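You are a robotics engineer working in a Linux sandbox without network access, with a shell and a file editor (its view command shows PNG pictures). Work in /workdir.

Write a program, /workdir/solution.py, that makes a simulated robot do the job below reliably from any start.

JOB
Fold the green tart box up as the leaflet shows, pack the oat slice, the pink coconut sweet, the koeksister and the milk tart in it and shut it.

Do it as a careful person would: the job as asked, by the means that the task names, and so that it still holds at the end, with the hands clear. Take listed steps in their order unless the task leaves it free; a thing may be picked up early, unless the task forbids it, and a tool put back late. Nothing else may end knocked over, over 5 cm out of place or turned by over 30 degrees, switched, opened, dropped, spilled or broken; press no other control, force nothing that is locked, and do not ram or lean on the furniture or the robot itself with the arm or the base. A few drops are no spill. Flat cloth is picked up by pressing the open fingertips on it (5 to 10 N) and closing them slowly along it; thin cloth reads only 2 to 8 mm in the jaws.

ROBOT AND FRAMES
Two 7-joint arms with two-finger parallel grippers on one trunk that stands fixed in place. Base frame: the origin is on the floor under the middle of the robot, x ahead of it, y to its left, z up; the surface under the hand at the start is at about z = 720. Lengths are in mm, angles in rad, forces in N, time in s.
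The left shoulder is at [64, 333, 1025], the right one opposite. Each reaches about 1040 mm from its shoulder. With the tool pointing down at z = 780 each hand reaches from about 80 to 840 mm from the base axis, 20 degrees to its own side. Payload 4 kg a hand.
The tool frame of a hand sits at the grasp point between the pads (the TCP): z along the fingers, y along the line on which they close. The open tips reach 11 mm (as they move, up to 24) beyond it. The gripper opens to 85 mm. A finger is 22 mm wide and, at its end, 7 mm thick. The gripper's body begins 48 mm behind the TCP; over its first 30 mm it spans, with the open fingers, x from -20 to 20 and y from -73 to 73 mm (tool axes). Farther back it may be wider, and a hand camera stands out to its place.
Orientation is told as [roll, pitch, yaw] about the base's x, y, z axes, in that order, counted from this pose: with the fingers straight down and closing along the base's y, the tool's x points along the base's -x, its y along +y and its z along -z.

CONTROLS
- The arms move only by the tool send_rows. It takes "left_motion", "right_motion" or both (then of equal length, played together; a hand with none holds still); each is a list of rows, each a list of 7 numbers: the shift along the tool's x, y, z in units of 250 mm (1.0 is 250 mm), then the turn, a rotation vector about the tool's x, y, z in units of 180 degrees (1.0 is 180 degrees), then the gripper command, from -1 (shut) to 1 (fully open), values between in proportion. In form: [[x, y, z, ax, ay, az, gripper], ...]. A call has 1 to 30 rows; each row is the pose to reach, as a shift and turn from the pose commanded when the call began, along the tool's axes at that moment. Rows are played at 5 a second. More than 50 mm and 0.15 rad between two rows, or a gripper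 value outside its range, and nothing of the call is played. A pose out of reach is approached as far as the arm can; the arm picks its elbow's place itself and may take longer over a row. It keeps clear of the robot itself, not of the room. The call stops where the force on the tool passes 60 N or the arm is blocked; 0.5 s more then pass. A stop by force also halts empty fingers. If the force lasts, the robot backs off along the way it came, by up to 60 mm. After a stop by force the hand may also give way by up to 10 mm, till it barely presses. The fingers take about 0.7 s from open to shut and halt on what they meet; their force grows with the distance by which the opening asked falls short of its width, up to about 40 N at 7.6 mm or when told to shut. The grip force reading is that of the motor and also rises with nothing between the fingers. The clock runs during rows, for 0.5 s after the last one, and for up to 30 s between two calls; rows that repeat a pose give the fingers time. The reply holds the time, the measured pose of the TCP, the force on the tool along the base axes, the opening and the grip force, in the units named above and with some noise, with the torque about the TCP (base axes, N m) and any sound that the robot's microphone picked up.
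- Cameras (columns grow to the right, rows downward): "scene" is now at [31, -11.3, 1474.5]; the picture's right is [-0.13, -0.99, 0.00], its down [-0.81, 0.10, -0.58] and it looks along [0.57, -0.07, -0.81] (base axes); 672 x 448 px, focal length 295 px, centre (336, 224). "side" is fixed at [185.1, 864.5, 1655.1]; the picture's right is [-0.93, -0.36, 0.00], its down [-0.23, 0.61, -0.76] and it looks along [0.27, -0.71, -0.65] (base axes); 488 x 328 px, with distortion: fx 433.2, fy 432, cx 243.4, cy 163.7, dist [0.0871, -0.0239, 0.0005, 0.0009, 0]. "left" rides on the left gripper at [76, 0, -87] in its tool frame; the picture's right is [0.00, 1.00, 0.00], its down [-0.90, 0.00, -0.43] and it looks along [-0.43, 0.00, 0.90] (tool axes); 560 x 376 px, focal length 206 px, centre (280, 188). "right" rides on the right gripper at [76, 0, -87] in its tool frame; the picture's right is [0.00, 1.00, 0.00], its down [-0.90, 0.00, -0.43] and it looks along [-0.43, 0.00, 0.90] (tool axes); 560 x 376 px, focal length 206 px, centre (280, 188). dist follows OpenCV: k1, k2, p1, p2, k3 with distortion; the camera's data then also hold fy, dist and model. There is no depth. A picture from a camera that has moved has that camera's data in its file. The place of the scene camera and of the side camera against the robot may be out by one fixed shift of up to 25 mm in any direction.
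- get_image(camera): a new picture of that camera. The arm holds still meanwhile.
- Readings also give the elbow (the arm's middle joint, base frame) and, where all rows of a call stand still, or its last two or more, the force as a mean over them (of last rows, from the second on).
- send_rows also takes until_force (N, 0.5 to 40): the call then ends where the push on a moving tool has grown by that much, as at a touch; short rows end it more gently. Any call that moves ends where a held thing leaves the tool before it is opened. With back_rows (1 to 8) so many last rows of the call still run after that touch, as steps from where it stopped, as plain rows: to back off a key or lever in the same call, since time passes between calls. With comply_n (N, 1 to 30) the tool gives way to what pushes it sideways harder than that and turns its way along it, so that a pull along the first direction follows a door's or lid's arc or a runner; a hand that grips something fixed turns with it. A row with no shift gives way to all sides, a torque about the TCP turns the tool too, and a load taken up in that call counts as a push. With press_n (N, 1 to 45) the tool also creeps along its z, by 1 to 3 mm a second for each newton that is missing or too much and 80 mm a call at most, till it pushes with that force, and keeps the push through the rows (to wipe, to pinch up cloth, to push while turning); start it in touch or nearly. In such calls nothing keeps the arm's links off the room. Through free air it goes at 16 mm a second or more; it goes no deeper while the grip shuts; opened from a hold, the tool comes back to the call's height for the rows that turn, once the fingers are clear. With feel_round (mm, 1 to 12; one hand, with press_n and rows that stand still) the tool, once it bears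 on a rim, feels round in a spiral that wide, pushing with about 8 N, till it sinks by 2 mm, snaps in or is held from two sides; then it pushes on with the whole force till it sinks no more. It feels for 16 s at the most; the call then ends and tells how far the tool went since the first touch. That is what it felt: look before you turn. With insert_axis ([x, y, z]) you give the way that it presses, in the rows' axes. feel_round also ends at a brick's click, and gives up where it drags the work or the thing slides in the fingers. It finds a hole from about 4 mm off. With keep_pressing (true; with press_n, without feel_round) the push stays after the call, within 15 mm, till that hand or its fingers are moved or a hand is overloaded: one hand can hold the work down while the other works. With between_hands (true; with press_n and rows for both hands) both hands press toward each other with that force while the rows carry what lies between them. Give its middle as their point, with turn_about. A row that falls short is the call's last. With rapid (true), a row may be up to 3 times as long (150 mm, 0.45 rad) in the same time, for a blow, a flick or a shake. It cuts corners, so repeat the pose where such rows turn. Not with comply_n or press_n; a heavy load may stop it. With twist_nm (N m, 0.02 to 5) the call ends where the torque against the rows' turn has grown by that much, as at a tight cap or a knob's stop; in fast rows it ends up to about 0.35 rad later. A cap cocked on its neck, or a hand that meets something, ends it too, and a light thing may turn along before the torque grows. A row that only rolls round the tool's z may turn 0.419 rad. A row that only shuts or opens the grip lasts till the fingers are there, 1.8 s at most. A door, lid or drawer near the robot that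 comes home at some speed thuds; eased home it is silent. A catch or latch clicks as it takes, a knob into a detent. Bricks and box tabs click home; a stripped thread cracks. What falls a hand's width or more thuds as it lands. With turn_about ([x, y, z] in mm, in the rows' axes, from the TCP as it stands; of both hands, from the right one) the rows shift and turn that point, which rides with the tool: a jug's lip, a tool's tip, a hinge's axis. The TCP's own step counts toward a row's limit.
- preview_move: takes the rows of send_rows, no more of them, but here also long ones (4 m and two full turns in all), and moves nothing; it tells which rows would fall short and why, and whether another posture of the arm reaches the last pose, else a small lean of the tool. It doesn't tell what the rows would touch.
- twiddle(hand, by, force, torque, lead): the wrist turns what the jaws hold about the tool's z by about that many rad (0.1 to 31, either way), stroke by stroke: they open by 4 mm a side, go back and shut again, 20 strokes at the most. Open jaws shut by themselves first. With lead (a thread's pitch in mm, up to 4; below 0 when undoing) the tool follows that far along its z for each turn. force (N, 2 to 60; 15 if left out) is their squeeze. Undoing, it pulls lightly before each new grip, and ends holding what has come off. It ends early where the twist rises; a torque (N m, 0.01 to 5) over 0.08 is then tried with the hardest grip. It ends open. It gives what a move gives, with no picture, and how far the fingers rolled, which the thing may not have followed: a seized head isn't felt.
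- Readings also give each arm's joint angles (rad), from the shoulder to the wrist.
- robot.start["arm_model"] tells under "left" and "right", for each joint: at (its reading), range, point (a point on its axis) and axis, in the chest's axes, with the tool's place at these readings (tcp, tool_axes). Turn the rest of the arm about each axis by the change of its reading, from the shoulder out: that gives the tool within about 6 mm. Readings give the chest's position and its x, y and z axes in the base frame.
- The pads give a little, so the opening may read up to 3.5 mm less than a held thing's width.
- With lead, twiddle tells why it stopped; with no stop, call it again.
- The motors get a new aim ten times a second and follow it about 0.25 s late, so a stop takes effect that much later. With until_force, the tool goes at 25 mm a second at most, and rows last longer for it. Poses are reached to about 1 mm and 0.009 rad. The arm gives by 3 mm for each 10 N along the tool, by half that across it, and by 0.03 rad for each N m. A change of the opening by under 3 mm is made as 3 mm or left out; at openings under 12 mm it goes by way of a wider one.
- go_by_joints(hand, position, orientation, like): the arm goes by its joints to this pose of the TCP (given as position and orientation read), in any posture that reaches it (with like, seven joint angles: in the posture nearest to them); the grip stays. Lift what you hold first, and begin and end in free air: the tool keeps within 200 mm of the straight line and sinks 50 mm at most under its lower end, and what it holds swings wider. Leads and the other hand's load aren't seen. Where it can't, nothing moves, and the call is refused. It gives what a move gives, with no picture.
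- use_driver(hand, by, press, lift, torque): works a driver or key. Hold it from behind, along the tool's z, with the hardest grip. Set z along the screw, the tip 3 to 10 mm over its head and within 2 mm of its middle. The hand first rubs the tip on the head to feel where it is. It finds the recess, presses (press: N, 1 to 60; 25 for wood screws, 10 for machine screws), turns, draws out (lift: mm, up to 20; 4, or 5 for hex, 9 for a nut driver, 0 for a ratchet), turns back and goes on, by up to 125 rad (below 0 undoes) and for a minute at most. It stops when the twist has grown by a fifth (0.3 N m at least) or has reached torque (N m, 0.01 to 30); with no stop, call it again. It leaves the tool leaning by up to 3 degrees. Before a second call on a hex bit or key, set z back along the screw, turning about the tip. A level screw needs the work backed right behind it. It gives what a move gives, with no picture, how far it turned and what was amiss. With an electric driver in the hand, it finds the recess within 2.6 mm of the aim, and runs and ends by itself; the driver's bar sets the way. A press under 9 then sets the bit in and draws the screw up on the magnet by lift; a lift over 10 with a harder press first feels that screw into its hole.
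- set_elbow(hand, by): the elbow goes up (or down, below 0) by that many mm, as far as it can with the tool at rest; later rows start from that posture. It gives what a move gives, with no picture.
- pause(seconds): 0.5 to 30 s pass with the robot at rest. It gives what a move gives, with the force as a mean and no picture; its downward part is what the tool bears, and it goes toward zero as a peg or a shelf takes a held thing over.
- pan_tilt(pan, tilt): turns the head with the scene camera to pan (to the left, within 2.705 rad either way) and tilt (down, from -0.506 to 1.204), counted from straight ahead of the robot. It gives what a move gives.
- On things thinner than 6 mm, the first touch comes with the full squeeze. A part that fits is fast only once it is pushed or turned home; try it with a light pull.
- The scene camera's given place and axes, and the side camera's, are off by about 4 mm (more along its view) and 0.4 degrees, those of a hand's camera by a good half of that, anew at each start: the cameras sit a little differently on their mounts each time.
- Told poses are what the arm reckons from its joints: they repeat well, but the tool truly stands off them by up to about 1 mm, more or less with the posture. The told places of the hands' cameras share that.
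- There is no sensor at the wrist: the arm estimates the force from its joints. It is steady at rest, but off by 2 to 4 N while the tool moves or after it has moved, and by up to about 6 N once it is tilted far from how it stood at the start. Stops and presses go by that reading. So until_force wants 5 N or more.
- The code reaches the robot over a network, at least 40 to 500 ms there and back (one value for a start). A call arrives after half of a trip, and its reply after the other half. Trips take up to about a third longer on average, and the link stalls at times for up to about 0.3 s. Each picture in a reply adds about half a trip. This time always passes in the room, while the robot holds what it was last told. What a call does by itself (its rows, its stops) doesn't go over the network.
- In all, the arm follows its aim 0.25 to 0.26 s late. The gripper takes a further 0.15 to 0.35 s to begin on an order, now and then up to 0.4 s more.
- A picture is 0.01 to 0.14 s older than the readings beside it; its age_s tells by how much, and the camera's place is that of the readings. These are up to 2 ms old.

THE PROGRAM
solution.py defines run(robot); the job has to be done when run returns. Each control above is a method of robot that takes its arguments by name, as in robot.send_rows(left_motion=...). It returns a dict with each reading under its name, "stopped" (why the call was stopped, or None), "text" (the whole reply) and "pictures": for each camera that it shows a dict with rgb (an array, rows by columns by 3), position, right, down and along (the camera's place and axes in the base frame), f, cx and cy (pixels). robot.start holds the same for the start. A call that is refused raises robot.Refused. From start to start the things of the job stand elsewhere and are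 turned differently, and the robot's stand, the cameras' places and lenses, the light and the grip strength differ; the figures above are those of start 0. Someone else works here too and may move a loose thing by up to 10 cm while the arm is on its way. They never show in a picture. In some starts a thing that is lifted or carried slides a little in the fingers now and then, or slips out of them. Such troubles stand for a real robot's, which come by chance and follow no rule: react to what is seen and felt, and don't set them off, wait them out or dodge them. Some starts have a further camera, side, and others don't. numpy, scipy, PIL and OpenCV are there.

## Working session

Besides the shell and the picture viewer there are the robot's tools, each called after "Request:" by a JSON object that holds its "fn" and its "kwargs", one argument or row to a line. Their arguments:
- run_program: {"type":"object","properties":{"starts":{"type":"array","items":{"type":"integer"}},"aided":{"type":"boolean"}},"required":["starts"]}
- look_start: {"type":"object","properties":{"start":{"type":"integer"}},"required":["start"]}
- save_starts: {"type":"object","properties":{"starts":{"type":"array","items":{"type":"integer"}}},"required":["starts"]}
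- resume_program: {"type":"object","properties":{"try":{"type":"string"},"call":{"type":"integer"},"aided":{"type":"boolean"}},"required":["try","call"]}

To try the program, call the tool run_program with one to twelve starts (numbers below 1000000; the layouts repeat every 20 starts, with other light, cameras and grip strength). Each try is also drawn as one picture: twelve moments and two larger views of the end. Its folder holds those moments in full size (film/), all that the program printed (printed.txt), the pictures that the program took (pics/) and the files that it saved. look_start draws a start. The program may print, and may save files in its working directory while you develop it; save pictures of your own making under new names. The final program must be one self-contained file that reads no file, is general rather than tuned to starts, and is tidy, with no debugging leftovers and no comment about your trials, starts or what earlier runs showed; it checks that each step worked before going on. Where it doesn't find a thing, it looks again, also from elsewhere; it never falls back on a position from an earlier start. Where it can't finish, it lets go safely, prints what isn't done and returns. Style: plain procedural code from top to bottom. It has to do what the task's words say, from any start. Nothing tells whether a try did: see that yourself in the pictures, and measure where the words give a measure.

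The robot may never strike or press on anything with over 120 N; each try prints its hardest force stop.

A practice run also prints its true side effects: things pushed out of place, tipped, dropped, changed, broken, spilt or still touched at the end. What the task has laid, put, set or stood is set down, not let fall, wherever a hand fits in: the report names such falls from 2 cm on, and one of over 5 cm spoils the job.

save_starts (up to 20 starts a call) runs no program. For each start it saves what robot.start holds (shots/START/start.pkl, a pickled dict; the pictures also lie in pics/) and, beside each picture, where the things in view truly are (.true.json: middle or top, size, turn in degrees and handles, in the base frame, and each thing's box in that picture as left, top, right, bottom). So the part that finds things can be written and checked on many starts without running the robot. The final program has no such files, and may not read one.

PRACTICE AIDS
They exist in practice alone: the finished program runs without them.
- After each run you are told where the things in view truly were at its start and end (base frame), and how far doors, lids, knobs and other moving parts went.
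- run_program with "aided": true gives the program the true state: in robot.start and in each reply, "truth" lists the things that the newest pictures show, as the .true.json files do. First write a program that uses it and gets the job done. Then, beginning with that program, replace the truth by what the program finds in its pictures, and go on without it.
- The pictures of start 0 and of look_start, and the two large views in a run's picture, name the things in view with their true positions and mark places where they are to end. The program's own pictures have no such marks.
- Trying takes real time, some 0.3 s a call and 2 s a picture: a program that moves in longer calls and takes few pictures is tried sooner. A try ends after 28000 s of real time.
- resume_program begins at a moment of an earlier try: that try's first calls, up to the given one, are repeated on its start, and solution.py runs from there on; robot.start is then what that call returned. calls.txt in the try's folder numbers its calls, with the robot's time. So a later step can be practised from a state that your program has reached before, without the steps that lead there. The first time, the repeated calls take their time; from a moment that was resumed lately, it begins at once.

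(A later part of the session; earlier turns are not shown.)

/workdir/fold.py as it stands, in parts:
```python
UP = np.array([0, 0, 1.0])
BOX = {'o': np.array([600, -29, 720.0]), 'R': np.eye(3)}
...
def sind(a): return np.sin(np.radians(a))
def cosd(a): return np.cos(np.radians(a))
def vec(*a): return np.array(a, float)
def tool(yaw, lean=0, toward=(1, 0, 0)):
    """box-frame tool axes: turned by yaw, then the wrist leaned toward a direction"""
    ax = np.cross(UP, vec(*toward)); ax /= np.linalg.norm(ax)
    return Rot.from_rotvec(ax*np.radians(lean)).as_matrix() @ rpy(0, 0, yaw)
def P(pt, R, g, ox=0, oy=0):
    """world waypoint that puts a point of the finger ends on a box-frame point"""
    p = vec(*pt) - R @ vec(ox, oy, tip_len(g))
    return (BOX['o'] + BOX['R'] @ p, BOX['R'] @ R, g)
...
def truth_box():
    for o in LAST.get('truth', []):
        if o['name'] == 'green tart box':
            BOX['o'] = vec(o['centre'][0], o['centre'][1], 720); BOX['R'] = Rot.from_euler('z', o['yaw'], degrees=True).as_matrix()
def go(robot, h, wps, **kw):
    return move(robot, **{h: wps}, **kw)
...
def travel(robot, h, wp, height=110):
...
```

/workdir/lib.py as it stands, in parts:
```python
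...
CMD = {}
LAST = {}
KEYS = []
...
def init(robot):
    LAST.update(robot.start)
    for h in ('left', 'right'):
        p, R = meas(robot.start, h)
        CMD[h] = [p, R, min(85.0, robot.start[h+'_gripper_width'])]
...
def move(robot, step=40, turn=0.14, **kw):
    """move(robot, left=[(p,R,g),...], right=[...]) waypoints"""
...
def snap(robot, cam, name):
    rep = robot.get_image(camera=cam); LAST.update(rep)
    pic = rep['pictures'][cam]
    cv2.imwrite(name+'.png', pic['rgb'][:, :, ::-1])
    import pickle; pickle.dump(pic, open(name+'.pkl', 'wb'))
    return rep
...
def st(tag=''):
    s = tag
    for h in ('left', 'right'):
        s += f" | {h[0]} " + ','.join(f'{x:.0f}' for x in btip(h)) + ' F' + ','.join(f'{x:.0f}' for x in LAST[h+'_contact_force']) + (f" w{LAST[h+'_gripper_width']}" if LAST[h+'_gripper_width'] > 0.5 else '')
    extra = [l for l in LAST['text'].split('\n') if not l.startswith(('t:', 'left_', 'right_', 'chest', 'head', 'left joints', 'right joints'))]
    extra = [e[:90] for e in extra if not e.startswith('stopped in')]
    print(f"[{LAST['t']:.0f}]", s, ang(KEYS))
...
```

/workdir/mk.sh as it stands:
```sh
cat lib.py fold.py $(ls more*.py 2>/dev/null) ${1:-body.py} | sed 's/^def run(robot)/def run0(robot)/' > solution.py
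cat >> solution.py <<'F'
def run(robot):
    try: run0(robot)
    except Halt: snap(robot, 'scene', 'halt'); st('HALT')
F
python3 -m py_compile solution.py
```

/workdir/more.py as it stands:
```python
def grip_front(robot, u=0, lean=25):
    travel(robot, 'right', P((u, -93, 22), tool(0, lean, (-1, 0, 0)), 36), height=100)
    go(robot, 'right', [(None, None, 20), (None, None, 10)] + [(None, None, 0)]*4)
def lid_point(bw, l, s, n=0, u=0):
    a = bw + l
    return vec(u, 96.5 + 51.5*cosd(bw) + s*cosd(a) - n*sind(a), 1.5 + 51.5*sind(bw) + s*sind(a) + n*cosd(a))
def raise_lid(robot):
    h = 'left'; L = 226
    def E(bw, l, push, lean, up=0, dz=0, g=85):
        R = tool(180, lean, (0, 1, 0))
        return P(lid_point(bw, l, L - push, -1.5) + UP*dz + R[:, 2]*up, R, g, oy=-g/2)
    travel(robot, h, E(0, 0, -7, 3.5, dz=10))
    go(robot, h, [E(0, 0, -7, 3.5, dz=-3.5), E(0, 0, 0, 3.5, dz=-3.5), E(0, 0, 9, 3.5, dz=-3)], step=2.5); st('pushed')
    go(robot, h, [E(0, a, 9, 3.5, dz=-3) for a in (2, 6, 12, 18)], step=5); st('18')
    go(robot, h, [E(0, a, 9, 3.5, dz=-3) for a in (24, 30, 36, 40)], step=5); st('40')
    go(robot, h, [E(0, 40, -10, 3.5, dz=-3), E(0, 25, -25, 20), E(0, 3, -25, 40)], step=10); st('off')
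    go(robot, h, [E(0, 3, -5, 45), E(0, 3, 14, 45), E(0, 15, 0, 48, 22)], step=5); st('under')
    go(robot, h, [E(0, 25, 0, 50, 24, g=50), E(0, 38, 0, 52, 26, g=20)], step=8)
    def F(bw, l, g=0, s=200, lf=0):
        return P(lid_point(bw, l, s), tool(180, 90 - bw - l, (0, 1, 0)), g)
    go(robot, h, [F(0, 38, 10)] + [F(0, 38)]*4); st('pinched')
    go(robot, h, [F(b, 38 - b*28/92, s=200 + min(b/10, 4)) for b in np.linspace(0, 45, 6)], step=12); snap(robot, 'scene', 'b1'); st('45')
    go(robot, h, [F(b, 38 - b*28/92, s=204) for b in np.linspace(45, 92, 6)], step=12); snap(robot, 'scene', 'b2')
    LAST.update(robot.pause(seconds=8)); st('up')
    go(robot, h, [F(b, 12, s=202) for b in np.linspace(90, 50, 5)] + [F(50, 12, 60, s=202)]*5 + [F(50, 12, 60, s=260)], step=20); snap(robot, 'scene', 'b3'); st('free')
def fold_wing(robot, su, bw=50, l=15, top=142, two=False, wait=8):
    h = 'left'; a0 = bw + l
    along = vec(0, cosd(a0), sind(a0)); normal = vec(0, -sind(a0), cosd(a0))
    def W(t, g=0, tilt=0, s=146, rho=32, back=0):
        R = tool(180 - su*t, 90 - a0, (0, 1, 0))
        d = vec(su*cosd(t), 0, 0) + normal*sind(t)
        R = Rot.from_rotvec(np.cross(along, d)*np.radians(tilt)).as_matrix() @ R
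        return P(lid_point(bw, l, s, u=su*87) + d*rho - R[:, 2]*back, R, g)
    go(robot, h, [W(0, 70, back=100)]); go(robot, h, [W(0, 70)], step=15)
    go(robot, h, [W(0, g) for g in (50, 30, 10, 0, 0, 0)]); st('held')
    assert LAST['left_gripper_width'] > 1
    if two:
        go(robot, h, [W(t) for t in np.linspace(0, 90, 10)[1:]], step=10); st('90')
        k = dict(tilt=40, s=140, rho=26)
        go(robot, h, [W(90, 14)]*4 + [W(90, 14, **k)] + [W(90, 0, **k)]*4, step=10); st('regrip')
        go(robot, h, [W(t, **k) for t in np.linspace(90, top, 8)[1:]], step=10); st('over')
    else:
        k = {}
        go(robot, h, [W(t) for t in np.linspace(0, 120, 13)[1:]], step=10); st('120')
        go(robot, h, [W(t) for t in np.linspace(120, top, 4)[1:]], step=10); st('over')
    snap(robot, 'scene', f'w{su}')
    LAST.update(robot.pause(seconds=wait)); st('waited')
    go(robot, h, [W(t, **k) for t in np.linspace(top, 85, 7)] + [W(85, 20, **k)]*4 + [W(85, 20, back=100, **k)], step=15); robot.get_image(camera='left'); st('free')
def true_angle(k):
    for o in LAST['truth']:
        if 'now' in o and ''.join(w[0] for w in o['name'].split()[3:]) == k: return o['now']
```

Request:
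{"fn": "resume_program", "kwargs": {
  "try": "030_start17",
  "call": 131,
  "aided": true
}}

```text
start 17: the program ran to its end; ended at 547 s after 45 calls; force stops 0; side effects: tart box front is still touched; tart box inner is still touched; picture: runs/033_start17/film.png
truly, at the start (base frame, mm): green tart box middle [600.0, -29.0, 721.0], turned 0.0 degrees; oat slice middle [551.0, -356.0, 739.0], turned -100.0 degrees; green tart box inside top [600.0, -27.0, 723.0], turned 0.0 degrees; pink coconut sweet middle [485.0, -350.0, 740.0], turned -88.0 degrees; koeksister middle [615.0, -362.0, 740.0], turned -91.0 degrees; milk tart middle [684.0, -368.0, 740.0], turned -95.0 degrees; green tart box left side middle [483.0, -29.0, 721.0], turned to 0.0 degrees (shut 90.0, open 0.0); green tart box back wall middle [600.0, 93.0, 721.0], turned to -0.0 degrees (shut 90.0, open 0.0); green tart box left back ear middle [483.0, 93.0, 721.0], turned to 0.0 degrees (shut 90.0, open 0.0); cake board middle [587.0, -359.0, 725.0], turned -95.0 degrees; green tart box right side middle [717.0, -29.0, 721.0], turned to 0.0 degrees (shut 90.0, open 0.0); green tart box front wall middle [600.0, -151.0, 721.0], turned to -0.0 degrees (shut 90.0, open 0.0); green tart box right back ear middle [717.0, 93.0, 721.0], turned to 0.0 degrees (shut 90.0, open 0.0); green tart box left front ear middle [483.0, -151.0, 721.0], turned to -0.0 degrees (shut 90.0, open 0.0); green tart box lid middle [600.0, 210.0, 721.0], turned to 0.0 degrees (shut 90.0, open 0.0); green tart box left lid wing middle [493.0, 214.0, 721.0], turned to 0.0 degrees (shut 90.0, open 0.0)
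truly, at the end (base frame, mm): green tart box middle [603.0, -27.0, 722.0], turned -1.0 degrees; oat slice middle [551.0, -356.0, 739.0], turned -100.0 degrees; green tart box inside top [603.0, -25.0, 723.0], turned -1.0 degrees; pink coconut sweet middle [485.0, -350.0, 740.0], turned -88.0 degrees; koeksister middle [615.0, -362.0, 740.0], turned -91.0 degrees; milk tart middle [684.0, -368.0, 740.0], turned -95.0 degrees; green tart box wall top middle [601.0, -120.0, 773.0], turned to 87.9 degrees (shut 90.0, open 0.0); green tart box inner wall middle [601.0, -117.0, 748.0], turned to 92.7 degrees (shut 90.0, open 0.0); green tart box front wall middle [601.0, -124.0, 748.0], turned to 89.7 degrees (shut 90.0, open 0.0); green tart box left front ear middle [540.0, -119.0, 747.0], turned to 89.6 degrees (shut 90.0, open 0.0); green tart box lid flap middle [607.0, 264.0, 882.0], turned to -29.9 degrees (shut 90.0, open 0.0); green tart box left side middle [512.0, -26.0, 747.0], turned to 90.9 degrees (shut 90.0, open 0.0); green tart box right side middle [694.0, -28.0, 747.0], turned to 90.8 degrees (shut 90.0, open 0.0); green tart box right lid wing middle [695.0, 165.0, 830.0], turned to 83.1 degrees (shut 90.0, open 0.0); green tart box left back ear middle [542.0, 68.0, 747.0], turned to 87.7 degrees (shut 90.0, open 0.0); green tart box right back ear middle [667.0, 67.0, 747.0], turned to 87.3 degrees (shut 90.0, open 0.0)
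truly, parts that move: green tart box left side turns from 90 (shut) to 0 (open) degrees: 0 at the start, 0 to 91.5 on the way, 90.9 at the end; green tart box back wall turns from 90 (shut) to 0 (open) degrees: -0 at the start, -0 to 82.8 on the way, 31.3 at the end; green tart box left back ear turns from 90 (shut) to 0 (open) degrees: 0 at the start, 0 to 87.8 on the way, 87.7 at the end; green tart box right side turns from 90 (shut) to 0 (open) degrees: 0 at the start, 0 to 91.5 on the way, 90.8 at the end; green tart box front wall turns from 90 (shut) to 0 (open) degrees: -0 at the start, -0 to 90.5 on the way, 89.7 at the end; green tart box right back ear turns from 90 (shut) to 0 (open) degrees: 0 at the start, 0 to 87.5 on the way, 87.3 at the end; green tart box left front ear turns from 90 (shut) to 0 (open) degrees: -0 at the start, -0 to 89.6 on the way, 89.6 at the end; green tart box lid turns from 90 (shut) to 0 (open) degrees: 0 at the start, -0.1 to 36.2 on the way, 10.9 at the end
 | r 0,-93,21 F1,-1,-1 w9.6 box 604,-27,722 y-1 t0 l=0 lf=0 llw=0
[433] pushed | l 0,328,2 F1,7,6 w85.6 | r 0,-95,21 F1,-4,-2 w9.6 box 603,-29,722 y-1 t0 l=0 lf=-0 llw=0 rlw=0
[437] 18 | l -0,317,67 F1,7,1 w85.2 | r 1,-97,21 F3,-8,-1 w9.6 box 603,-32,722 y-1 t0 l=9 lf=2 llw=0 rlw=0
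[442] 40 | l 0,278,141 F1,6,3 w85.2 | r 1,-97,21 F1,-9,0 w9.6 box 603,-32,722 y-1 t0 l=36 lf=5 llw=0 rlw=0
[446] off | l -0,366,41 F-0,1,-0 w85.2 | r 0,-93,22 F1,-3,-1 w9.6 box 603,-27,722 y-1 t0 l=7 lf=1 llw=0 rlw=0
[450] under | l -0,322,76 F2,1,-0 w85.2 | r 0,-93,21 F0,-1,0 w9.6 box 603,-27,722 y-1 t0 l=14 lf=1 llw=0 rlw=0
[455] pinched | l -1,306,125 F0,1,-0 w2.8 | r 0,-93,21 F1,-3,-2 w9.6 box 603,-27,722 y-1 t0 l=27 lf=2 llw=0 rlw=0
[459] 45 | l -1,205,229 F2,1,-3 w2.8 | r 0,-92,23 F2,-2,-1 w9.6 box 603,-25,728 y-1 t2 l=29 lf=-0 llw=0 rlw=0
[474] up | l -1,53,252 F-0,2,-3 w2.8 | r 0,-92,23 F2,-3,2 w9.6 box 603,-26,728 y-1 t2 bw=83 l=20 lf=-3 llw=0 rlw=0
[478] free | l -1,252,271 F1,1,-0 w59.6 | r 0,-93,22 F1,-2,-2 w9.6 box 603,-27,722 y-1 t0 bw=34 l=12 lf=0
[478] lid | l -1,252,271 F1,1,-0 w59.6 | r 0,-93,22 F1,-2,-2 w9.6 box 603,-27,722 y-1 t0 bw=34 l=12 lf=0
[487] held | l -120,240,136 F1,1,-2 w2.8 | r 0,-92,22 F2,-2,-2 w9.6 box 603,-27,722 y-1 t0 l=12 lf=0 llw=0
[491] 90 | l -88,217,158 F-1,2,1 w3.2 | r 0,-93,21 F2,-2,-2 w9.6 box 603,-27,722 y-1 t0 l=12 lf=0 llw=89
[496] regrip | l -87,216,150 F1,1,0 w3.2 | r 0,-92,22 F4,-1,-3 w9.6 box 603,-27,722 y-1 t0 l=15 lf=0 llw=89
[498] over | l -67,224,143 F2,-1,1 w3.2 | r -0,-91,22 F1,-1,-2 w9.6 box 601,-26,722 y0 t0 bw=31 l=14 lf=0 llw=141 rlw=0
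[508] waited | l -67,224,143 F2,-1,1 w3.2 | r 0,-92,22 F1,-2,-2 w9.6 box 601,-26,722 y0 t0 bw=31 l=14 lf=0 llw=141 rlw=0
[514] free | l -96,223,250 F2,0,1 w20.0 | r 0,-93,22 F1,-1,-3 w9.6 box 603,-27,722 y-1 t0 l=11 lf=0 llw=84
[523] held | l 119,239,137 F0,0,1 w2.8 | r 0,-93,22 F2,0,-1 w9.6 box 603,-27,722 y-1 t0 l=11 lf=0 rlw=-0
[528] 120 | l 71,220,155 F3,2,2 w3.2 | r 0,-92,22 F-2,-3,-0 w9.6 box 603,-27,722 y-1 t0 l=13 lf=-16 llw=84 rlw=119
[530] over | l 63,226,151 F2,4,2 w3.2 | r 1,-93,22 F-0,-4,-0 w9.6 box 604,-27,723 y-1 t1 l=12 lf=-54 llw=84 rlw=140
[539] waited | l 62,226,150 F1,4,1 w3.2 | r 0,-93,22 F-0,-3,-0 w9.6 box 603,-27,722 y-1 t1 l=12 lf=-54 llw=84 rlw=140
[545] free | l 89,286,230 F0,1,0 w20.0 | r -0,-92,22 F2,-2,-2 w9.6 box 603,-27,722 y-1 t0 l=11 lf=-30 rlw=83
[545] end | l 89,286,230 F0,1,0 w20.0 | r -0,-92,22 F2,-2,-2 w9.6 box 603,-27,722 y-1 t0 l=11 lf=-30 rlw=83
```

```bash
cd /workdir
awk '$2>505 && $2<520' runs/033_start17/calls.txt
cat >> more.py <<'E'
def fold_flap(robot, bw, l, top=115):
    h = 'left'
    def F(bw, l, f, g=0, r=18):
        a = bw + l + f
        return P(lid_point(bw, l, 183) + r*vec(0, cosd(a), sind(a)), tool(180, 90 - a, (0, 1, 0)), g)
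    go(robot, h, [F(bw, l, 0, 70, 100)]); go(robot, h, [F(bw, l, 0, 70)], step=15)
    go(robot, h, [F(bw, l, 0, g) for g in (50, 30, 10, 0, 0, 0)]); st('held')
    go(robot, h, [F(bw + (12 - bw)*k, l + (8 - l)*k, top*k) for k in np.linspace(0, 1, 14)[1:]], step=12); snap(robot, 'scene', 'f1')
    LAST.update(robot.pause(seconds=8)); st('over')
    go(robot, h, [F(12 + 38*k, 8 + 6*k, top + (65 - top)*k) for k in np.linspace(0, 1, 8)[1:]] + [F(50, 14, 65, 40)]*5 + [F(50, 14, 65, 40, 75)], step=12)
    go(robot, h, [(CMD[h][0] + UP*60,)]); snap(robot, 'scene', 'f2'); st('free')
E
cat > body.py <<'E'
def run(robot):
    init(robot); CMD['left'][2] = 20; CMD['right'][2] = 0
    BOX['R'] = Rot.from_euler('z', -0.8, degrees=True).as_matrix(); BOX['o'] = vec(603.8, -27.4, 720)
    KEYS[:] = 'bw l llw rlw lf'.split()
    fold_wing(robot, 1, 32, 11, two=True, top=146)
    fold_flap(robot, 32, 11)
E
sh mk.sh
```

```text
164 507.8 s pause
165 513.9 s send_rows
166 514.2 s get_image
167 517.7 s send_rows
```

Request:
{"fn": "resume_program", "kwargs": {
  "try": "033_start17",
  "call": 166,
  "aided": true
}}

```text
start 17: the program ran to its end; ended at 582 s after 20 calls; force stops 0; side effects: tart box front is still touched; tart box inner is still touched; picture: runs/034_start17/film.png
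truly, at the start (base frame, mm): green tart box middle [600.0, -29.0, 721.0], turned 0.0 degrees; oat slice middle [551.0, -356.0, 739.0], turned -100.0 degrees; green tart box inside top [600.0, -27.0, 723.0], turned 0.0 degrees; pink coconut sweet middle [485.0, -350.0, 740.0], turned -88.0 degrees; koeksister middle [615.0, -362.0, 740.0], turned -91.0 degrees; milk tart middle [684.0, -368.0, 740.0], turned -95.0 degrees; green tart box left side middle [483.0, -29.0, 721.0], turned to 0.0 degrees (shut 90.0, open 0.0); green tart box back wall middle [600.0, 93.0, 721.0], turned to -0.0 degrees (shut 90.0, open 0.0); green tart box left back ear middle [483.0, 93.0, 721.0], turned to 0.0 degrees (shut 90.0, open 0.0); cake board middle [587.0, -359.0, 725.0], turned -95.0 degrees; green tart box right side middle [717.0, -29.0, 721.0], turned to 0.0 degrees (shut 90.0, open 0.0); green tart box front wall middle [600.0, -151.0, 721.0], turned to -0.0 degrees (shut 90.0, open 0.0); green tart box right back ear middle [717.0, 93.0, 721.0], turned to 0.0 degrees (shut 90.0, open 0.0); green tart box left front ear middle [483.0, -151.0, 721.0], turned to -0.0 degrees (shut 90.0, open 0.0); green tart box lid middle [600.0, 210.0, 721.0], turned to 0.0 degrees (shut 90.0, open 0.0); green tart box left lid wing middle [493.0, 214.0, 721.0], turned to 0.0 degrees (shut 90.0, open 0.0)
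truly, at the end (base frame, mm): green tart box middle [603.0, -27.0, 722.0], turned -1.0 degrees; oat slice middle [551.0, -356.0, 739.0], turned -100.0 degrees; green tart box inside top [603.0, -25.0, 723.0], turned -1.0 degrees; pink coconut sweet middle [485.0, -350.0, 740.0], turned -88.0 degrees; koeksister middle [615.0, -362.0, 740.0], turned -91.0 degrees; milk tart middle [684.0, -368.0, 740.0], turned -95.0 degrees; green tart box wall top middle [602.0, -120.0, 773.0], turned to 87.4 degrees (shut 90.0, open 0.0); green tart box inner wall middle [602.0, -117.0, 748.0], turned to 93.2 degrees (shut 90.0, open 0.0); green tart box front wall middle [601.0, -124.0, 748.0], turned to 89.7 degrees (shut 90.0, open 0.0); green tart box left front ear middle [540.0, -119.0, 747.0], turned to 89.6 degrees (shut 90.0, open 0.0); green tart box left side middle [512.0, -26.0, 747.0], turned to 90.9 degrees (shut 90.0, open 0.0); green tart box right side middle [694.0, -28.0, 747.0], turned to 90.7 degrees (shut 90.0, open 0.0); green tart box left back ear middle [542.0, 68.0, 747.0], turned to 87.7 degrees (shut 90.0, open 0.0); green tart box right back ear middle [667.0, 67.0, 747.0], turned to 87.4 degrees (shut 90.0, open 0.0); green tart box back wall middle [605.0, 95.0, 728.0], turned to 13.8 degrees (shut 90.0, open 0.0); cake board middle [587.0, -359.0, 725.0], turned -95.0 degrees
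truly, parts that move: green tart box left side turns from 90 (shut) to 0 (open) degrees: 0 at the start, 0 to 91.5 on the way, 90.9 at the end; green tart box back wall turns from 90 (shut) to 0 (open) degrees: -0 at the start, -0 to 82.8 on the way, 13.8 at the end; green tart box left back ear turns from 90 (shut) to 0 (open) degrees: 0 at the start, 0 to 87.8 on the way, 87.7 at the end; green tart box right side turns from 90 (shut) to 0 (open) degrees: 0 at the start, 0 to 91.5 on the way, 90.7 at the end; green tart box front wall turns from 90 (shut) to 0 (open) degrees: -0 at the start, -0 to 90.5 on the way, 89.7 at the end; green tart box right back ear turns from 90 (shut) to 0 (open) degrees: 0 at the start, 0 to 87.5 on the way, 87.4 at the end; green tart box left front ear turns from 90 (shut) to 0 (open) degrees: -0 at the start, -0 to 89.6 on the way, 89.6 at the end; green tart box lid turns from 90 (shut) to 0 (open) degrees: 0 at the start, -0.1 to 36.2 on the way, 10.3 at the end
[523] held | l 119,246,128 F0,1,1 w2.8 | r 0,-93,22 F2,-1,-1 w9.6 box 603,-27,722 y-1 t0 l=11 lf=0 rlw=-0
[528] 90 | l 87,224,152 F1,2,-1 w3.2 | r 0,-93,22 F0,-4,-2 w9.6 box 603,-27,722 y-1 t0 l=11 lf=0 llw=84 rlw=90
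[532] regrip | l 87,223,143 F1,-0,-0 w3.2 | r 0,-92,22 F0,-1,-2 w9.6 box 603,-27,722 y-1 t0 l=11 lf=0 llw=84 rlw=89
[534] over | l 66,231,136 F1,-0,-1 w3.2 | r 0,-92,22 F-0,1,0 w9.6 box 605,-26,723 y-2 t1 bw=29 l=11 lf=-5 llw=84 rlw=144
[544] waited | l 66,231,134 F1,-1,-1 w3.2 | r 0,-92,22 F-0,2,0 w9.6 box 605,-26,723 y-2 t1 bw=29 l=11 lf=-5 llw=84 rlw=144
[550] free | l 95,236,241 F1,0,0 w20.0 | r 0,-92,22 F3,-1,-3 w9.6 box 603,-27,722 y-1 t0 l=11 lf=-1 rlw=85
[558] held | l 0,286,166 F-0,1,-0 w2.8 | r 0,-92,22 F1,-2,-3 w9.6 box 603,-27,722 y-1 t0 l=11 lf=-0 llw=84 rlw=85
[571] over | l 1,305,88 F0,0,1 w2.8 | r 0,-93,22 F-0,-3,-2 w9.6 box 603,-27,722 y-1 t0 bw=10 l=10 lf=114 llw=84 rlw=85
  ! [581] left hand out of reach, approached as far as the arm can: row 2 (row 2: joint 6 at its end (1 is at the shoulder); short by 9.0 mm and 0.0 rad) {'left': ([0.749, 1.068, 0.742, 0.351, 0.023, 2.056, -0.243], [336.1, 83.0, 1223.9])}
[581] free | l -0,164,314 F2,0,-0 w40.0 | r 0,-93,22 F-0,0,-1 w9.6 box 603,-27,722 y-1 t0 bw=14 lf=64
```

```bash
cd /workdir && python3 - <<'E'
s=open('more.py').read()
s=s.replace("def grip_front(robot, u=0, lean=25):","def grip_front(robot, u=0, lean=35):").replace("+ [(None, None, 0)]*4)\ndef lid_point","+ [(None, None, 6)]*5)\ndef lid_point")
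a=s.index("    go(robot, h, [F(b, 38 - b*28/92, s=200"); b=s.index("def fold_wing")
s=s[:a]+'''    go(robot, h, [F(b, 38 - b*16/96, s=200 + min(b/10, 6)) for b in np.linspace(0, 96, 12)], step=12); snap(robot, 'scene', 'b2')
    LAST.update(robot.pause(seconds=10)); st('up')
    go(robot, h, [F(b, 18, s=204) for b in np.linspace(90, 45, 5)] + [F(45, 18, 60, s=204)]*5 + [F(45, 18, 60, s=260)], step=20); snap(robot, 'scene', 'b3'); st('free')
'''+s[b:]
s=s.replace("; st('90')","").replace("; st('regrip')","").replace("; st('waited')","").replace("; st('18')","").replace("; st('pushed')","").replace("; st('off')","").replace("; st('under')","")
a=s.index("    go(robot, h, [F(bw + (12 - bw)*k")
s=s[:a]+'''    go(robot, h, [F(bw - 10*k, l - 3*k, top*k) for k in np.linspace(0, 1, 14)[1:]], step=12); snap(robot, 'scene', 'f1')
    LAST.update(robot.pause(seconds=8)); st('over')
    go(robot, h, [F(bw - 10 + 10*k, l - 3 + 3*k, top + (65 - top)*k) for k in np.linspace(0, 1, 8)[1:]] + [F(bw, l, 65, 40)]*5 + [F(bw, l, 65, 40, 70)], step=12)
    go(robot, h, [(CMD[h][0] + vec(0, 60, 30), BOX['R'] @ tool(180))]); snap(robot, 'scene', 'f2'); st('free')
def shut_lid(robot, bw, l):
    def N(v, z, lean): return P((0, v, z), tool(90, lean, (0, -1, 0)), 0, ox=-11)
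    def S(bw, l, s, d, g=0, off=0): return P(lid_point(bw, l, s, -1.5 - off), tool(180, 90 - d, (0, 1, 0)), g, oy=g/2 + 7)
    p, R, g = CMD['right']
    go(robot, 'right', [(p, R, 30)]*4 + [(p - R[:, 2]*80, R, 30), N(-140, 100, 35), N(-110, 35, 35)], step=20)
    go(robot, 'right', [N(-98.5, 35, 35)], step=4)
    d0 = bw + l - 35
    go(robot, 'left', [S(bw, l, 240, 60, off=70), S(bw, l, 170, d0, off=40), S(bw, l, 40, d0, off=14)], step=25); st('behind')
    go(robot, 'left', [S(bw + (90 - bw)*k, l, 40, d0 + (55 - d0)*k) for k in np.linspace(0, 1, 8)], step=4); snap(robot, 'scene', 'c1'); st('upright')
    go(robot, 'left', [S(93, 25, 44, 58), S(93, 35, 47, 60)], step=3); st('35')
    go(robot, 'left', [S(93, 45, 50, 62), S(93, 58, 52, 66)], step=2); snap(robot, 'scene', 'c2'); st('58')
    go(robot, 'left', [S(93, 58, 52, 66, g) for g in (10, 20, 30, 40, 50, 60)] + [S(92, 66, 52, 62, 60), S(91, 72, 52, 60, 60)], step=2); st('72')
    go(robot, 'left', [S(91, 72, 52, 60, g) for g in (56, 52, 52, 52)], step=2); snap(robot, 'right', 'c3'); st('backed')
    go(robot, 'right', [N(-125, 45, 30), N(-135, 95, 20), N(-105, 94, 15)], step=8); snap(robot, 'scene', 'c4'); st('at flap')
    go(robot, 'right', [N(-90, 90, 12), N(-76, 84, 10)], step=2); snap(robot, 'right', 'c5'); st('tucked')
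    move(robot, right=[N(-79, 59, 10)], left=[S(91, 81, 52, 60, 50)], step=2); st('entered')
    go(robot, 'right', [N(-100, 62, 10), N(-105, 105, 10), N(-55, 105, 0)], step=6); snap(robot, 'scene', 'c6'); st('caught')
    go(robot, 'right', [N(-55, 75, 0), N(-58, 56, 0)], step=3); st('down')
    go(robot, 'right', [N(-58, 50, 0)], step=2); LAST.update(robot.pause(seconds=8)); st('pressed')
    move(robot, right=[N(-58, 58, 0), N(-90, 130, 10)], left=[S(91, 81, 52, 60, 65), S(91, 30, 90, 70, 65, 50)], step=10); LAST.update(robot.pause(seconds=10)); snap(robot, 'scene', 'c7'); st('end')
'''
open('more.py','w').write(s)
E
cat > body.py <<'E'
def run(robot):
    init(robot); truth_box(); CMD['left'][2] = 40; CMD['right'][2] = 65
    BOX['R'] = Rot.from_euler('z', -0.8, degrees=True).as_matrix(); BOX['o'] = vec(603.5, -27.4, 720)
    KEYS[:] = 'bw l llw rlw lf'.split()
    move(robot, left=[(CMD['left'][0] + vec(-6, 0, 2),), (CMD['left'][0] + vec(-30, 20, 60),)], right=[(CMD['right'][0] + vec(6, 0, 2),), (CMD['right'][0] + vec(6, -30, 60),)], step=10)
    travel(robot, 'left', P((0, 340, 150), tool(180), 85))
    grip_front(robot)
    raise_lid(robot)
    snap(robot, 'left', 's2'); st('lid')
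    bw, l = true_angle('bw') or 42, true_angle('l') or 15
    assert bw > 30
    fold_wing(robot, -1, bw, l, two=True, top=145)
    fold_wing(robot, 1, bw, l, two=True, top=145)
    fold_flap(robot, bw, l, 112)
E
sh mk.sh
```

```text
(no output)
```

Request:
{"fn": "resume_program", "kwargs": {
  "try": "030_start17",
  "call": 131,
  "aided": true
}}

```text
start 17: the program crashed; ended at 485 s after 25 calls; force stops 0; side effects: tart box front is still touched; tart box inner is still touched; picture: runs/035_start17/film.png
truly, at the start (base frame, mm): green tart box middle [600.0, -29.0, 721.0], turned 0.0 degrees; oat slice middle [551.0, -356.0, 739.0], turned -100.0 degrees; green tart box inside top [600.0, -27.0, 723.0], turned 0.0 degrees; pink coconut sweet middle [485.0, -350.0, 740.0], turned -88.0 degrees; koeksister middle [615.0, -362.0, 740.0], turned -91.0 degrees; milk tart middle [684.0, -368.0, 740.0], turned -95.0 degrees; green tart box left side middle [483.0, -29.0, 721.0], turned to 0.0 degrees (shut 90.0, open 0.0); green tart box back wall middle [600.0, 93.0, 721.0], turned to -0.0 degrees (shut 90.0, open 0.0); green tart box left back ear middle [483.0, 93.0, 721.0], turned to 0.0 degrees (shut 90.0, open 0.0); cake board middle [587.0, -359.0, 725.0], turned -95.0 degrees; green tart box right side middle [717.0, -29.0, 721.0], turned to 0.0 degrees (shut 90.0, open 0.0); green tart box front wall middle [600.0, -151.0, 721.0], turned to -0.0 degrees (shut 90.0, open 0.0); green tart box right back ear middle [717.0, 93.0, 721.0], turned to 0.0 degrees (shut 90.0, open 0.0); green tart box left front ear middle [483.0, -151.0, 721.0], turned to -0.0 degrees (shut 90.0, open 0.0); green tart box lid middle [600.0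, 210.0, 721.0], turned to 0.0 degrees (shut 90.0, open 0.0); green tart box left lid wing middle [493.0, 214.0, 721.0], turned to 0.0 degrees (shut 90.0, open 0.0)
truly, at the end (base frame, mm): green tart box middle [604.0, -27.0, 722.0], turned -1.0 degrees; oat slice middle [551.0, -356.0, 739.0], turned -100.0 degrees; green tart box inside top [604.0, -25.0, 723.0], turned -1.0 degrees; pink coconut sweet middle [485.0, -350.0, 740.0], turned -88.0 degrees; koeksister middle [615.0, -362.0, 740.0], turned -91.0 degrees; milk tart middle [684.0, -368.0, 740.0], turned -95.0 degrees; green tart box wall top middle [602.0, -120.0, 773.0], turned to 88.1 degrees (shut 90.0, open 0.0); green tart box inner wall middle [602.0, -117.0, 748.0], turned to 92.4 degrees (shut 90.0, open 0.0); green tart box front wall middle [602.0, -124.0, 747.0], turned to 89.5 degrees (shut 90.0, open 0.0); green tart box left front ear middle [540.0, -119.0, 747.0], turned to 89.6 degrees (shut 90.0, open 0.0); green tart box left side middle [512.0, -25.0, 747.0], turned to 90.9 degrees (shut 90.0, open 0.0); green tart box right side middle [695.0, -28.0, 747.0], turned to 90.8 degrees (shut 90.0, open 0.0); green tart box left back ear middle [542.0, 68.0, 747.0], turned to 87.8 degrees (shut 90.0, open 0.0); green tart box right back ear middle [668.0, 67.0, 747.0], turned to 87.5 degrees (shut 90.0, open 0.0); green tart box left lid wing middle [500.0, 193.0, 801.0], turned to 0.0 degrees (shut 90.0, open 0.0); green tart box back wall middle [605.0, 93.0, 733.0], turned to 26.6 degrees (shut 90.0, open 0.0)
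truly, parts that move: green tart box left side turns from 90 (shut) to 0 (open) degrees: 0 at the start, 0 to 91.5 on the way, 90.9 at the end; green tart box back wall turns from 90 (shut) to 0 (open) degrees: -0 at the start, -0 to 84.4 on the way, 26.6 at the end; green tart box left back ear turns from 90 (shut) to 0 (open) degrees: 0 at the start, 0 to 89.3 on the way, 87.8 at the end; green tart box right side turns from 90 (shut) to 0 (open) degrees: 0 at the start, 0 to 91.5 on the way, 90.8 at the end; green tart box front wall turns from 90 (shut) to 0 (open) degrees: -0 at the start, -0 to 90.5 on the way, 89.5 at the end; green tart box right back ear turns from 90 (shut) to 0 (open) degrees: 0 at the start, 0 to 87.5 on the way, 87.5 at the end; green tart box left front ear turns from 90 (shut) to 0 (open) degrees: -0 at the start, -0 to 89.6 on the way, 89.6 at the end; green tart box lid turns from 90 (shut) to 0 (open) degrees: 0 at the start, -0.1 to 35 on the way, 10.4 at the end
[442] 40 | l 1,278,141 F1,6,3 w85.6 | r 0,-98,22 F1,-8,-2 w9.6 box 604,-33,721 y-1 t0 l=35 lf=4 llw=0 rlw=0
[455] pinched | l -0,306,125 F0,1,0 w2.8 | r 0,-93,22 F2,-0,-1 w9.6 box 603,-27,723 y-1 t1 l=26 lf=3 llw=0 rlw=0
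  ! [464] left hand out of reach, approached as far as the arm can: row 5 (row 5: joint 6 at its end (1 is at the shoulder); short by 5.0 mm and 0.017 rad) {'left': ([0.679, 1.152, 0.353, 0.126, -0.054, 2.04, -0.51], [363.1, 92.0, 1194.1])}
[476] up | l -0,39,248 F1,2,-2 w2.8 | r 1,-92,23 F-1,-2,1 w10.0 box 604,-25,728 y-1 t3 l=24 lf=-1 llw=0 rlw=0
  ! [477] left hand out of reach, approached as far as the arm can: row 1 (row 1: joint 6 at its end (1 is at the shoulder); short by 4.0 mm and 0.0 rad) {'left': ([0.674, 1.171, 0.353, 0.08, -0.058, 2.065, -0.513], [367.0, 92.0, 1186.2])}
[477] free | l -0,35,252 F1,2,-2 w2.8 | r 1,-92,23 F-0,-1,-0 w10.0 box 604,-25,728 y-1 t3 bw=84 l=22 lf=-1 llw=0 rlw=0
[477] lid | l -0,35,252 F1,2,-2 w2.8 | r 1,-92,23 F-0,-1,-0 w10.0 box 604,-25,728 y-1 t3 bw=84 l=22 lf=-1 llw=0 rlw=0
[485] held | l -119,60,193 F2,1,0 | r 0,-93,22 F1,-3,-1 w9.6 box 604,-27,722 y-1 t0 bw=27 llw=0
Traceback (most recent call last):
  File "solution.py", line 321, in run
    try: run0(robot)
         ~~~~^^^^^^^
  File "solution.py", line 317, in run0
    fold_wing(robot, -1, bw, l, two=True, top=145)
    ~~~~~~~~~^^^^^^^^^^^^^^^^^^^^^^^^^^^^^^^^^^^^^
  File "solution.py", line 259, in fold_wing
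    assert LAST['left_gripper_width'] > 1
           ^^^^^^^^^^^^^^^^^^^^^^^^^^^^^^
AssertionError
```

```bash
cd /workdir && python3 - <<'E'
s=open('more.py').read()
s=s.replace("F(b, 38 - b*16/96, s=200 + min(b/10, 6)) for b in np.linspace(0, 96, 12)","F(b, 38 - b*28/92, s=200 + min(b/10, 6)) for b in np.linspace(0, 92, 12)")
s=s.replace("[F(b, 18, s=204) for b in np.linspace(90, 45, 5)] + [F(45, 18, 60, s=204)]*5 + [F(45, 18, 60, s=260)]","[F(b, 12, s=204) for b in np.linspace(90, 40, 5)] + [F(40, 12, 60, s=204)]*5 + [F(40, 12, 60, s=260)]")
s=s.replace("F(bw - 10*k, l - 3*k, top*k)","F(bw - 6*k, l - 2*k, top*k)").replace("F(bw - 10 + 10*k, l - 3 + 3*k,","F(bw - 6 + 6*k, l - 2 + 2*k,")
s+='''def stand_lid(robot, bw, l):
    def S(bw, l, s, d, g=0, off=0): return P(lid_point(bw, l, s, -1.5 - off), tool(180, 90 - d, (0, 1, 0)), g, oy=g/2 + 7)
    d0 = bw + l - 28
    go(robot, 'left', [S(bw, l, 290, 70, off=10), S(bw, l, 240, d0 + 10, off=30), S(bw, l, 190, d0, off=22), S(bw, l, 75, d0, off=12)], step=25); snap(robot, 'scene', 't0'); st('behind')
    go(robot, 'left', [S(bw + (93 - bw)*k, l + (20 - l)*k, 75 + 8*k, d0 + (60 - d0)*k) for k in np.linspace(0, 1, 10)], step=6); snap(robot, 'scene', 't1'); st('upright')
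    go(robot, 'left', [S(93, 32, 86, 62)], step=3); LAST.update(robot.pause(seconds=10)); st('32')
    go(robot, 'left', [S(93 - 55*k, 32 - 18*k, 86, 62 - 42*k) for k in np.linspace(0, 1, 6)] + [S(38, 14, 86, 20, off=15), S(38, 14, 240, 30, off=30)], step=15); snap(robot, 'scene', 't2'); st('stands')
'''
open('more.py','w').write(s)
s=open('body.py').read()
s=s.replace("or 42, true_angle('l') or 15","or 34, true_angle('l') or 12").replace("bw > 30","20 < bw < 60")
s+="""    bw, l = true_angle('bw') or 32, true_angle('l') or 11
    stand_lid(robot, bw, l)
"""
open('body.py','w').write(s)
E
sh mk.sh
```

```text
(no output)
```

Request:
{"fn": "resume_program", "kwargs": {
  "try": "030_start17",
  "call": 131,
  "aided": true
}}

```text
start 17: the program ran to its end; ended at 617 s after 60 calls; force stops 0; side effects: tart box front is still touched; tart box inner is still touched; picture: runs/036_start17/film.png
truly, at the start (base frame, mm): green tart box middle [600.0, -29.0, 721.0], turned 0.0 degrees; oat slice middle [551.0, -356.0, 739.0], turned -100.0 degrees; green tart box inside top [600.0, -27.0, 723.0], turned 0.0 degrees; pink coconut sweet middle [485.0, -350.0, 740.0], turned -88.0 degrees; koeksister middle [615.0, -362.0, 740.0], turned -91.0 degrees; milk tart middle [684.0, -368.0, 740.0], turned -95.0 degrees; green tart box left side middle [483.0, -29.0, 721.0], turned to 0.0 degrees (shut 90.0, open 0.0); green tart box back wall middle [600.0, 93.0, 721.0], turned to -0.0 degrees (shut 90.0, open 0.0); green tart box left back ear middle [483.0, 93.0, 721.0], turned to 0.0 degrees (shut 90.0, open 0.0); cake board middle [587.0, -359.0, 725.0], turned -95.0 degrees; green tart box right side middle [717.0, -29.0, 721.0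], turned to 0.0 degrees (shut 90.0, open 0.0); green tart box front wall middle [600.0, -151.0, 721.0], turned to -0.0 degrees (shut 90.0, open 0.0); green tart box right back ear middle [717.0, 93.0, 721.0], turned to 0.0 degrees (shut 90.0, open 0.0); green tart box left front ear middle [483.0, -151.0, 721.0], turned to -0.0 degrees (shut 90.0, open 0.0); green tart box lid middle [600.0, 210.0, 721.0], turned to 0.0 degrees (shut 90.0, open 0.0); green tart box left lid wing middle [493.0, 214.0, 721.0], turned to 0.0 degrees (shut 90.0, open 0.0)
truly, at the end (base frame, mm): green tart box middle [603.0, -28.0, 722.0], turned -1.0 degrees; oat slice middle [551.0, -356.0, 739.0], turned -100.0 degrees; green tart box inside top [603.0, -26.0, 723.0], turned -1.0 degrees; pink coconut sweet middle [485.0, -350.0, 740.0], turned -88.0 degrees; koeksister middle [615.0, -362.0, 740.0], turned -91.0 degrees; milk tart middle [684.0, -368.0, 740.0], turned -95.0 degrees; green tart box wall top middle [601.0, -121.0, 773.0], turned to 87.4 degrees (shut 90.0, open 0.0); green tart box inner wall middle [601.0, -118.0, 748.0], turned to 93.1 degrees (shut 90.0, open 0.0); green tart box front wall middle [601.0, -124.0, 748.0], turned to 89.6 degrees (shut 90.0, open 0.0); green tart box left front ear middle [540.0, -120.0, 747.0], turned to 89.6 degrees (shut 90.0, open 0.0); green tart box lid flap middle [606.0, 201.0, 924.0], turned to 65.5 degrees (shut 90.0, open 0.0); green tart box left side middle [512.0, -26.0, 747.0], turned to 90.9 degrees (shut 90.0, open 0.0); green tart box right side middle [694.0, -29.0, 747.0], turned to 90.8 degrees (shut 90.0, open 0.0); green tart box lid middle [605.0, 160.0, 830.0], turned to 14.5 degrees (shut 90.0, open 0.0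); green tart box left back ear middle [541.0, 68.0, 747.0], turned to 87.8 degrees (shut 90.0, open 0.0); green tart box right lid wing middle [694.0, 144.0, 845.0], turned to 85.4 degrees (shut 90.0, open 0.0)
truly, parts that move: green tart box left side turns from 90 (shut) to 0 (open) degrees: 0 at the start, 0 to 91.5 on the way, 90.9 at the end; green tart box back wall turns from 90 (shut) to 0 (open) degrees: -0 at the start, -0 to 90.5 on the way, 90.5 at the end; green tart box left back ear turns from 90 (shut) to 0 (open) degrees: 0 at the start, 0 to 89.1 on the way, 87.8 at the end; green tart box right side turns from 90 (shut) to 0 (open) degrees: 0 at the start, 0 to 91.5 on the way, 90.8 at the end; green tart box front wall turns from 90 (shut) to 0 (open) degrees: -0 at the start, -0 to 90.5 on the way, 89.6 at the end; green tart box right back ear turns from 90 (shut) to 0 (open) degrees: 0 at the start, 0 to 90 on the way, 87.4 at the end; green tart box left front ear turns from 90 (shut) to 0 (open) degrees: -0 at the start, -0 to 89.6 on the way, 89.6 at the end; green tart box lid turns from 90 (shut) to 0 (open) degrees: 0 at the start, -0.1 to 36.1 on the way, 14.5 at the end
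[441] 40 | l 0,278,141 F0,7,3 w85.2 | r 0,-98,22 F1,-8,0 w9.6 box 602,-32,721 y-1 t0 l=36 lf=4 llw=0 rlw=0
[455] pinched | l -0,306,125 F1,2,-1 w2.8 | r 0,-93,22 F2,-1,-1 w9.6 box 602,-27,723 y-1 t1 l=26 lf=3 llw=0 rlw=0
[475] up | l -1,52,254 F0,2,-2 w2.8 | r 1,-93,23 F-0,-3,0 w9.6 box 603,-26,726 y-1 t2 l=24 lf=-3 llw=0 rlw=0
[480] free | l -1,297,239 F1,1,-0 w59.6 | r -0,-94,22 F2,-2,-1 w9.6 box 602,-28,722 y-1 t0 bw=34 l=13 lf=1
[480] lid | l -1,297,239 F1,1,-0 w59.6 | r -0,-94,22 F2,-2,-1 w9.6 box 602,-28,722 y-1 t0 bw=34 l=13 lf=1
[489] held | l -120,239,138 F-0,1,-1 w2.8 | r 0,-94,22 F2,-1,-2 w9.6 box 602,-28,722 y-1 t0 l=13 lf=1 llw=-0
[500] over | l -65,226,145 F-4,4,5 w4.0 | r 5,-97,28 F4,-6,8 w9.6 box 605,-31,728 y-1 t4 l=28 lf=-11 llw=136 rlw=0
[516] free | l -95,222,250 F0,0,-0 w20.0 | r 0,-93,23 F2,-3,0 w9.6 box 602,-27,723 y-1 t1 l=13 lf=-1 llw=80
[525] held | l 119,239,137 F1,3,2 w2.8 | r 0,-93,23 F2,-2,0 w9.6 box 602,-27,723 y-1 t1 l=13 lf=-1 rlw=0
[536] over | l 65,222,143 F-1,-2,0 w3.2 | r 0,-93,22 F2,-0,-1 w9.6 box 605,-27,723 y-2 t1 bw=28 l=16 lf=-2 llw=80 rlw=144
[552] free | l 94,221,250 F1,1,1 w20.0 | r 0,-93,22 F0,-1,0 w9.6 box 602,-28,722 y-1 t0 l=13 lf=-2 rlw=85
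[562] held | l -0,276,177 F-1,3,1 w2.8 | r 0,-93,22 F1,-1,-1 w9.6 box 602,-28,722 y-1 t0 l=14 lf=0 llw=80 rlw=85
[575] over | l -1,268,149 F2,-0,0 w2.8 | r 0,-93,22 F1,2,-1 w9.6 box 602,-27,722 y-1 t0 bw=26 l=13 lf=112 llw=80 rlw=85
[581] free | l -2,290,257 F1,1,0 w40.0 | r 0,-93,22 F2,-0,-2 w9.6 box 603,-27,722 y-1 t0 bw=30 l=13 lf=66
[586] behind | l -1,206,62 F0,2,-0 | r 0,-93,22 F3,-1,-2 w9.6 box 603,-27,722 y-1 t0 bw=30 l=13 lf=66 llw=80 rlw=85
[596] upright | l -0,68,127 F2,2,-0 | r 0,-93,22 F1,-3,-2 w9.6 box 602,-28,722 y-1 t0 bw=88 l=27 lf=66 llw=80 rlw=85
[610] 32 | l -0,52,121 F1,3,0 | r 1,-94,22 F1,-3,-2 w9.6 box 603,-28,722 y-1 t0 bw=90 l=34 lf=66 llw=80 rlw=85
[616] stands | l -1,314,197 F0,2,-1 | r 0,-93,22 F1,-1,-1 w9.6 box 603,-28,722 y-1 t0 l=14 lf=66 rlw=85
```

```bash
cd /workdir && tail -1 runs/036_start17/calls.txt; cp body.py body_lid.py; cat > body.py <<'E'
def run(robot):
    init(robot); CMD['left'][2] = 0; CMD['right'][2] = 6
    BOX['R'] = Rot.from_euler('z', -0.9, degrees=True).as_matrix(); BOX['o'] = vec(602.8, -27.8, 720)
    KEYS[:] = 'bw l llw rlw lf ls rs'.split()
    shut_lid(robot, 46, 14.5)
E
sed -i "s/go(robot, 'left', \[S(bw, l, 240, 60, off=70), S(bw, l, 170, d0, off=40)/go(robot, 'left', [S(bw, l, 170, d0, off=50)/" more.py; sh mk.sh
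```

```text
191 616.6 s get_image
```

Request:
{"fn": "resume_program", "kwargs": {
  "try": "036_start17",
  "call": 191,
  "aided": true
}}

```text
start 17: the program ran to its end; ended at 626 s after 2 calls; force stops 0; side effects: none; picture: runs/037_start17/film.png
truly, at the start (base frame, mm): green tart box middle [600.0, -29.0, 721.0], turned 0.0 degrees; oat slice middle [551.0, -356.0, 739.0], turned -100.0 degrees; green tart box inside top [600.0, -27.0, 723.0], turned 0.0 degrees; pink coconut sweet middle [485.0, -350.0, 740.0], turned -88.0 degrees; koeksister middle [615.0, -362.0, 740.0], turned -91.0 degrees; milk tart middle [684.0, -368.0, 740.0], turned -95.0 degrees; green tart box left side middle [483.0, -29.0, 721.0], turned to 0.0 degrees (shut 90.0, open 0.0); green tart box back wall middle [600.0, 93.0, 721.0], turned to -0.0 degrees (shut 90.0, open 0.0); green tart box left back ear middle [483.0, 93.0, 721.0], turned to 0.0 degrees (shut 90.0, open 0.0); cake board middle [587.0, -359.0, 725.0], turned -95.0 degrees; green tart box right side middle [717.0, -29.0, 721.0], turned to 0.0 degrees (shut 90.0, open 0.0); green tart box front wall middle [600.0, -151.0, 721.0], turned to -0.0 degrees (shut 90.0, open 0.0); green tart box right back ear middle [717.0, 93.0, 721.0], turned to 0.0 degrees (shut 90.0, open 0.0); green tart box left front ear middle [483.0, -151.0, 721.0], turned to -0.0 degrees (shut 90.0, open 0.0); green tart box lid middle [600.0, 210.0, 721.0], turned to 0.0 degrees (shut 90.0, open 0.0); green tart box left lid wing middle [493.0, 214.0, 721.0], turned to 0.0 degrees (shut 90.0, open 0.0)
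truly, at the end (base frame, mm): green tart box middle [602.0, -28.0, 721.0], turned -1.0 degrees; oat slice middle [551.0, -356.0, 739.0], turned -100.0 degrees; green tart box inside top [602.0, -26.0, 723.0], turned -1.0 degrees; pink coconut sweet middle [485.0, -350.0, 740.0], turned -88.0 degrees; koeksister middle [615.0, -362.0, 740.0], turned -91.0 degrees; milk tart middle [684.0, -368.0, 740.0], turned -95.0 degrees; green tart box wall top middle [601.0, -121.0, 773.0], turned to 85.8 degrees (shut 90.0, open 0.0); green tart box front wall middle [601.0, -125.0, 747.0], turned to 89.5 degrees (shut 90.0, open 0.0); green tart box inner wall middle [601.0, -118.0, 748.0], turned to 93.4 degrees (shut 90.0, open 0.0); green tart box lid flap middle [606.0, 199.0, 924.0], turned to 65.7 degrees (shut 90.0, open 0.0); green tart box left side middle [511.0, -27.0, 747.0], turned to 90.9 degrees (shut 90.0, open 0.0); green tart box lid middle [605.0, 159.0, 831.0], turned to 14.3 degrees (shut 90.0, open 0.0); green tart box right side middle [694.0, -29.0, 747.0], turned to 90.8 degrees (shut 90.0, open 0.0); green tart box right lid wing middle [695.0, 143.0, 845.0], turned to 80.0 degrees (shut 90.0, open 0.0); green tart box left lid wing middle [514.0, 146.0, 845.0], turned to 80.3 degrees (shut 90.0, open 0.0); green tart box left back ear middle [541.0, 67.0, 747.0], turned to 87.8 degrees (shut 90.0, open 0.0)
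truly, parts that move: green tart box left side turns from 90 (shut) to 0 (open) degrees: 0 at the start, 0 to 91.5 on the way, 90.9 at the end; green tart box back wall turns from 90 (shut) to 0 (open) degrees: -0 at the start, -0 to 90.5 on the way, 90.5 at the end; green tart box left back ear turns from 90 (shut) to 0 (open) degrees: 0 at the start, 0 to 89.2 on the way, 87.8 at the end; green tart box right side turns from 90 (shut) to 0 (open) degrees: 0 at the start, 0 to 91.5 on the way, 90.8 at the end; green tart box front wall turns from 90 (shut) to 0 (open) degrees: -0 at the start, -0 to 90.5 on the way, 89.5 at the end; green tart box right back ear turns from 90 (shut) to 0 (open) degrees: 0 at the start, 0 to 90 on the way, 87.4 at the end; green tart box left front ear turns from 90 (shut) to 0 (open) degrees: -0 at the start, -0 to -0 on the way, -0 at the end; green tart box lid turns from 90 (shut) to 0 (open) degrees: 0 at the start, -0.1 to 36.1 on the way, 14.3 at the end
  ELBOW [331.0, -433.0, 1330.2]
  ! [626] the right upper arm leant on something, up to 57 N / stopped in row 17 (right hand): the arm was blocked (upper arm on something outside); the commanded pose is now the measured one 
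[626] HALT | l 0,313,197 F-1,2,-1 | r -12,-102,102 F-1,-1,-2 w9.2 box 602,-28,721 y-1 t0 l=14 lf=66 llw=80 ls=91 rlw=80 rs=91
```

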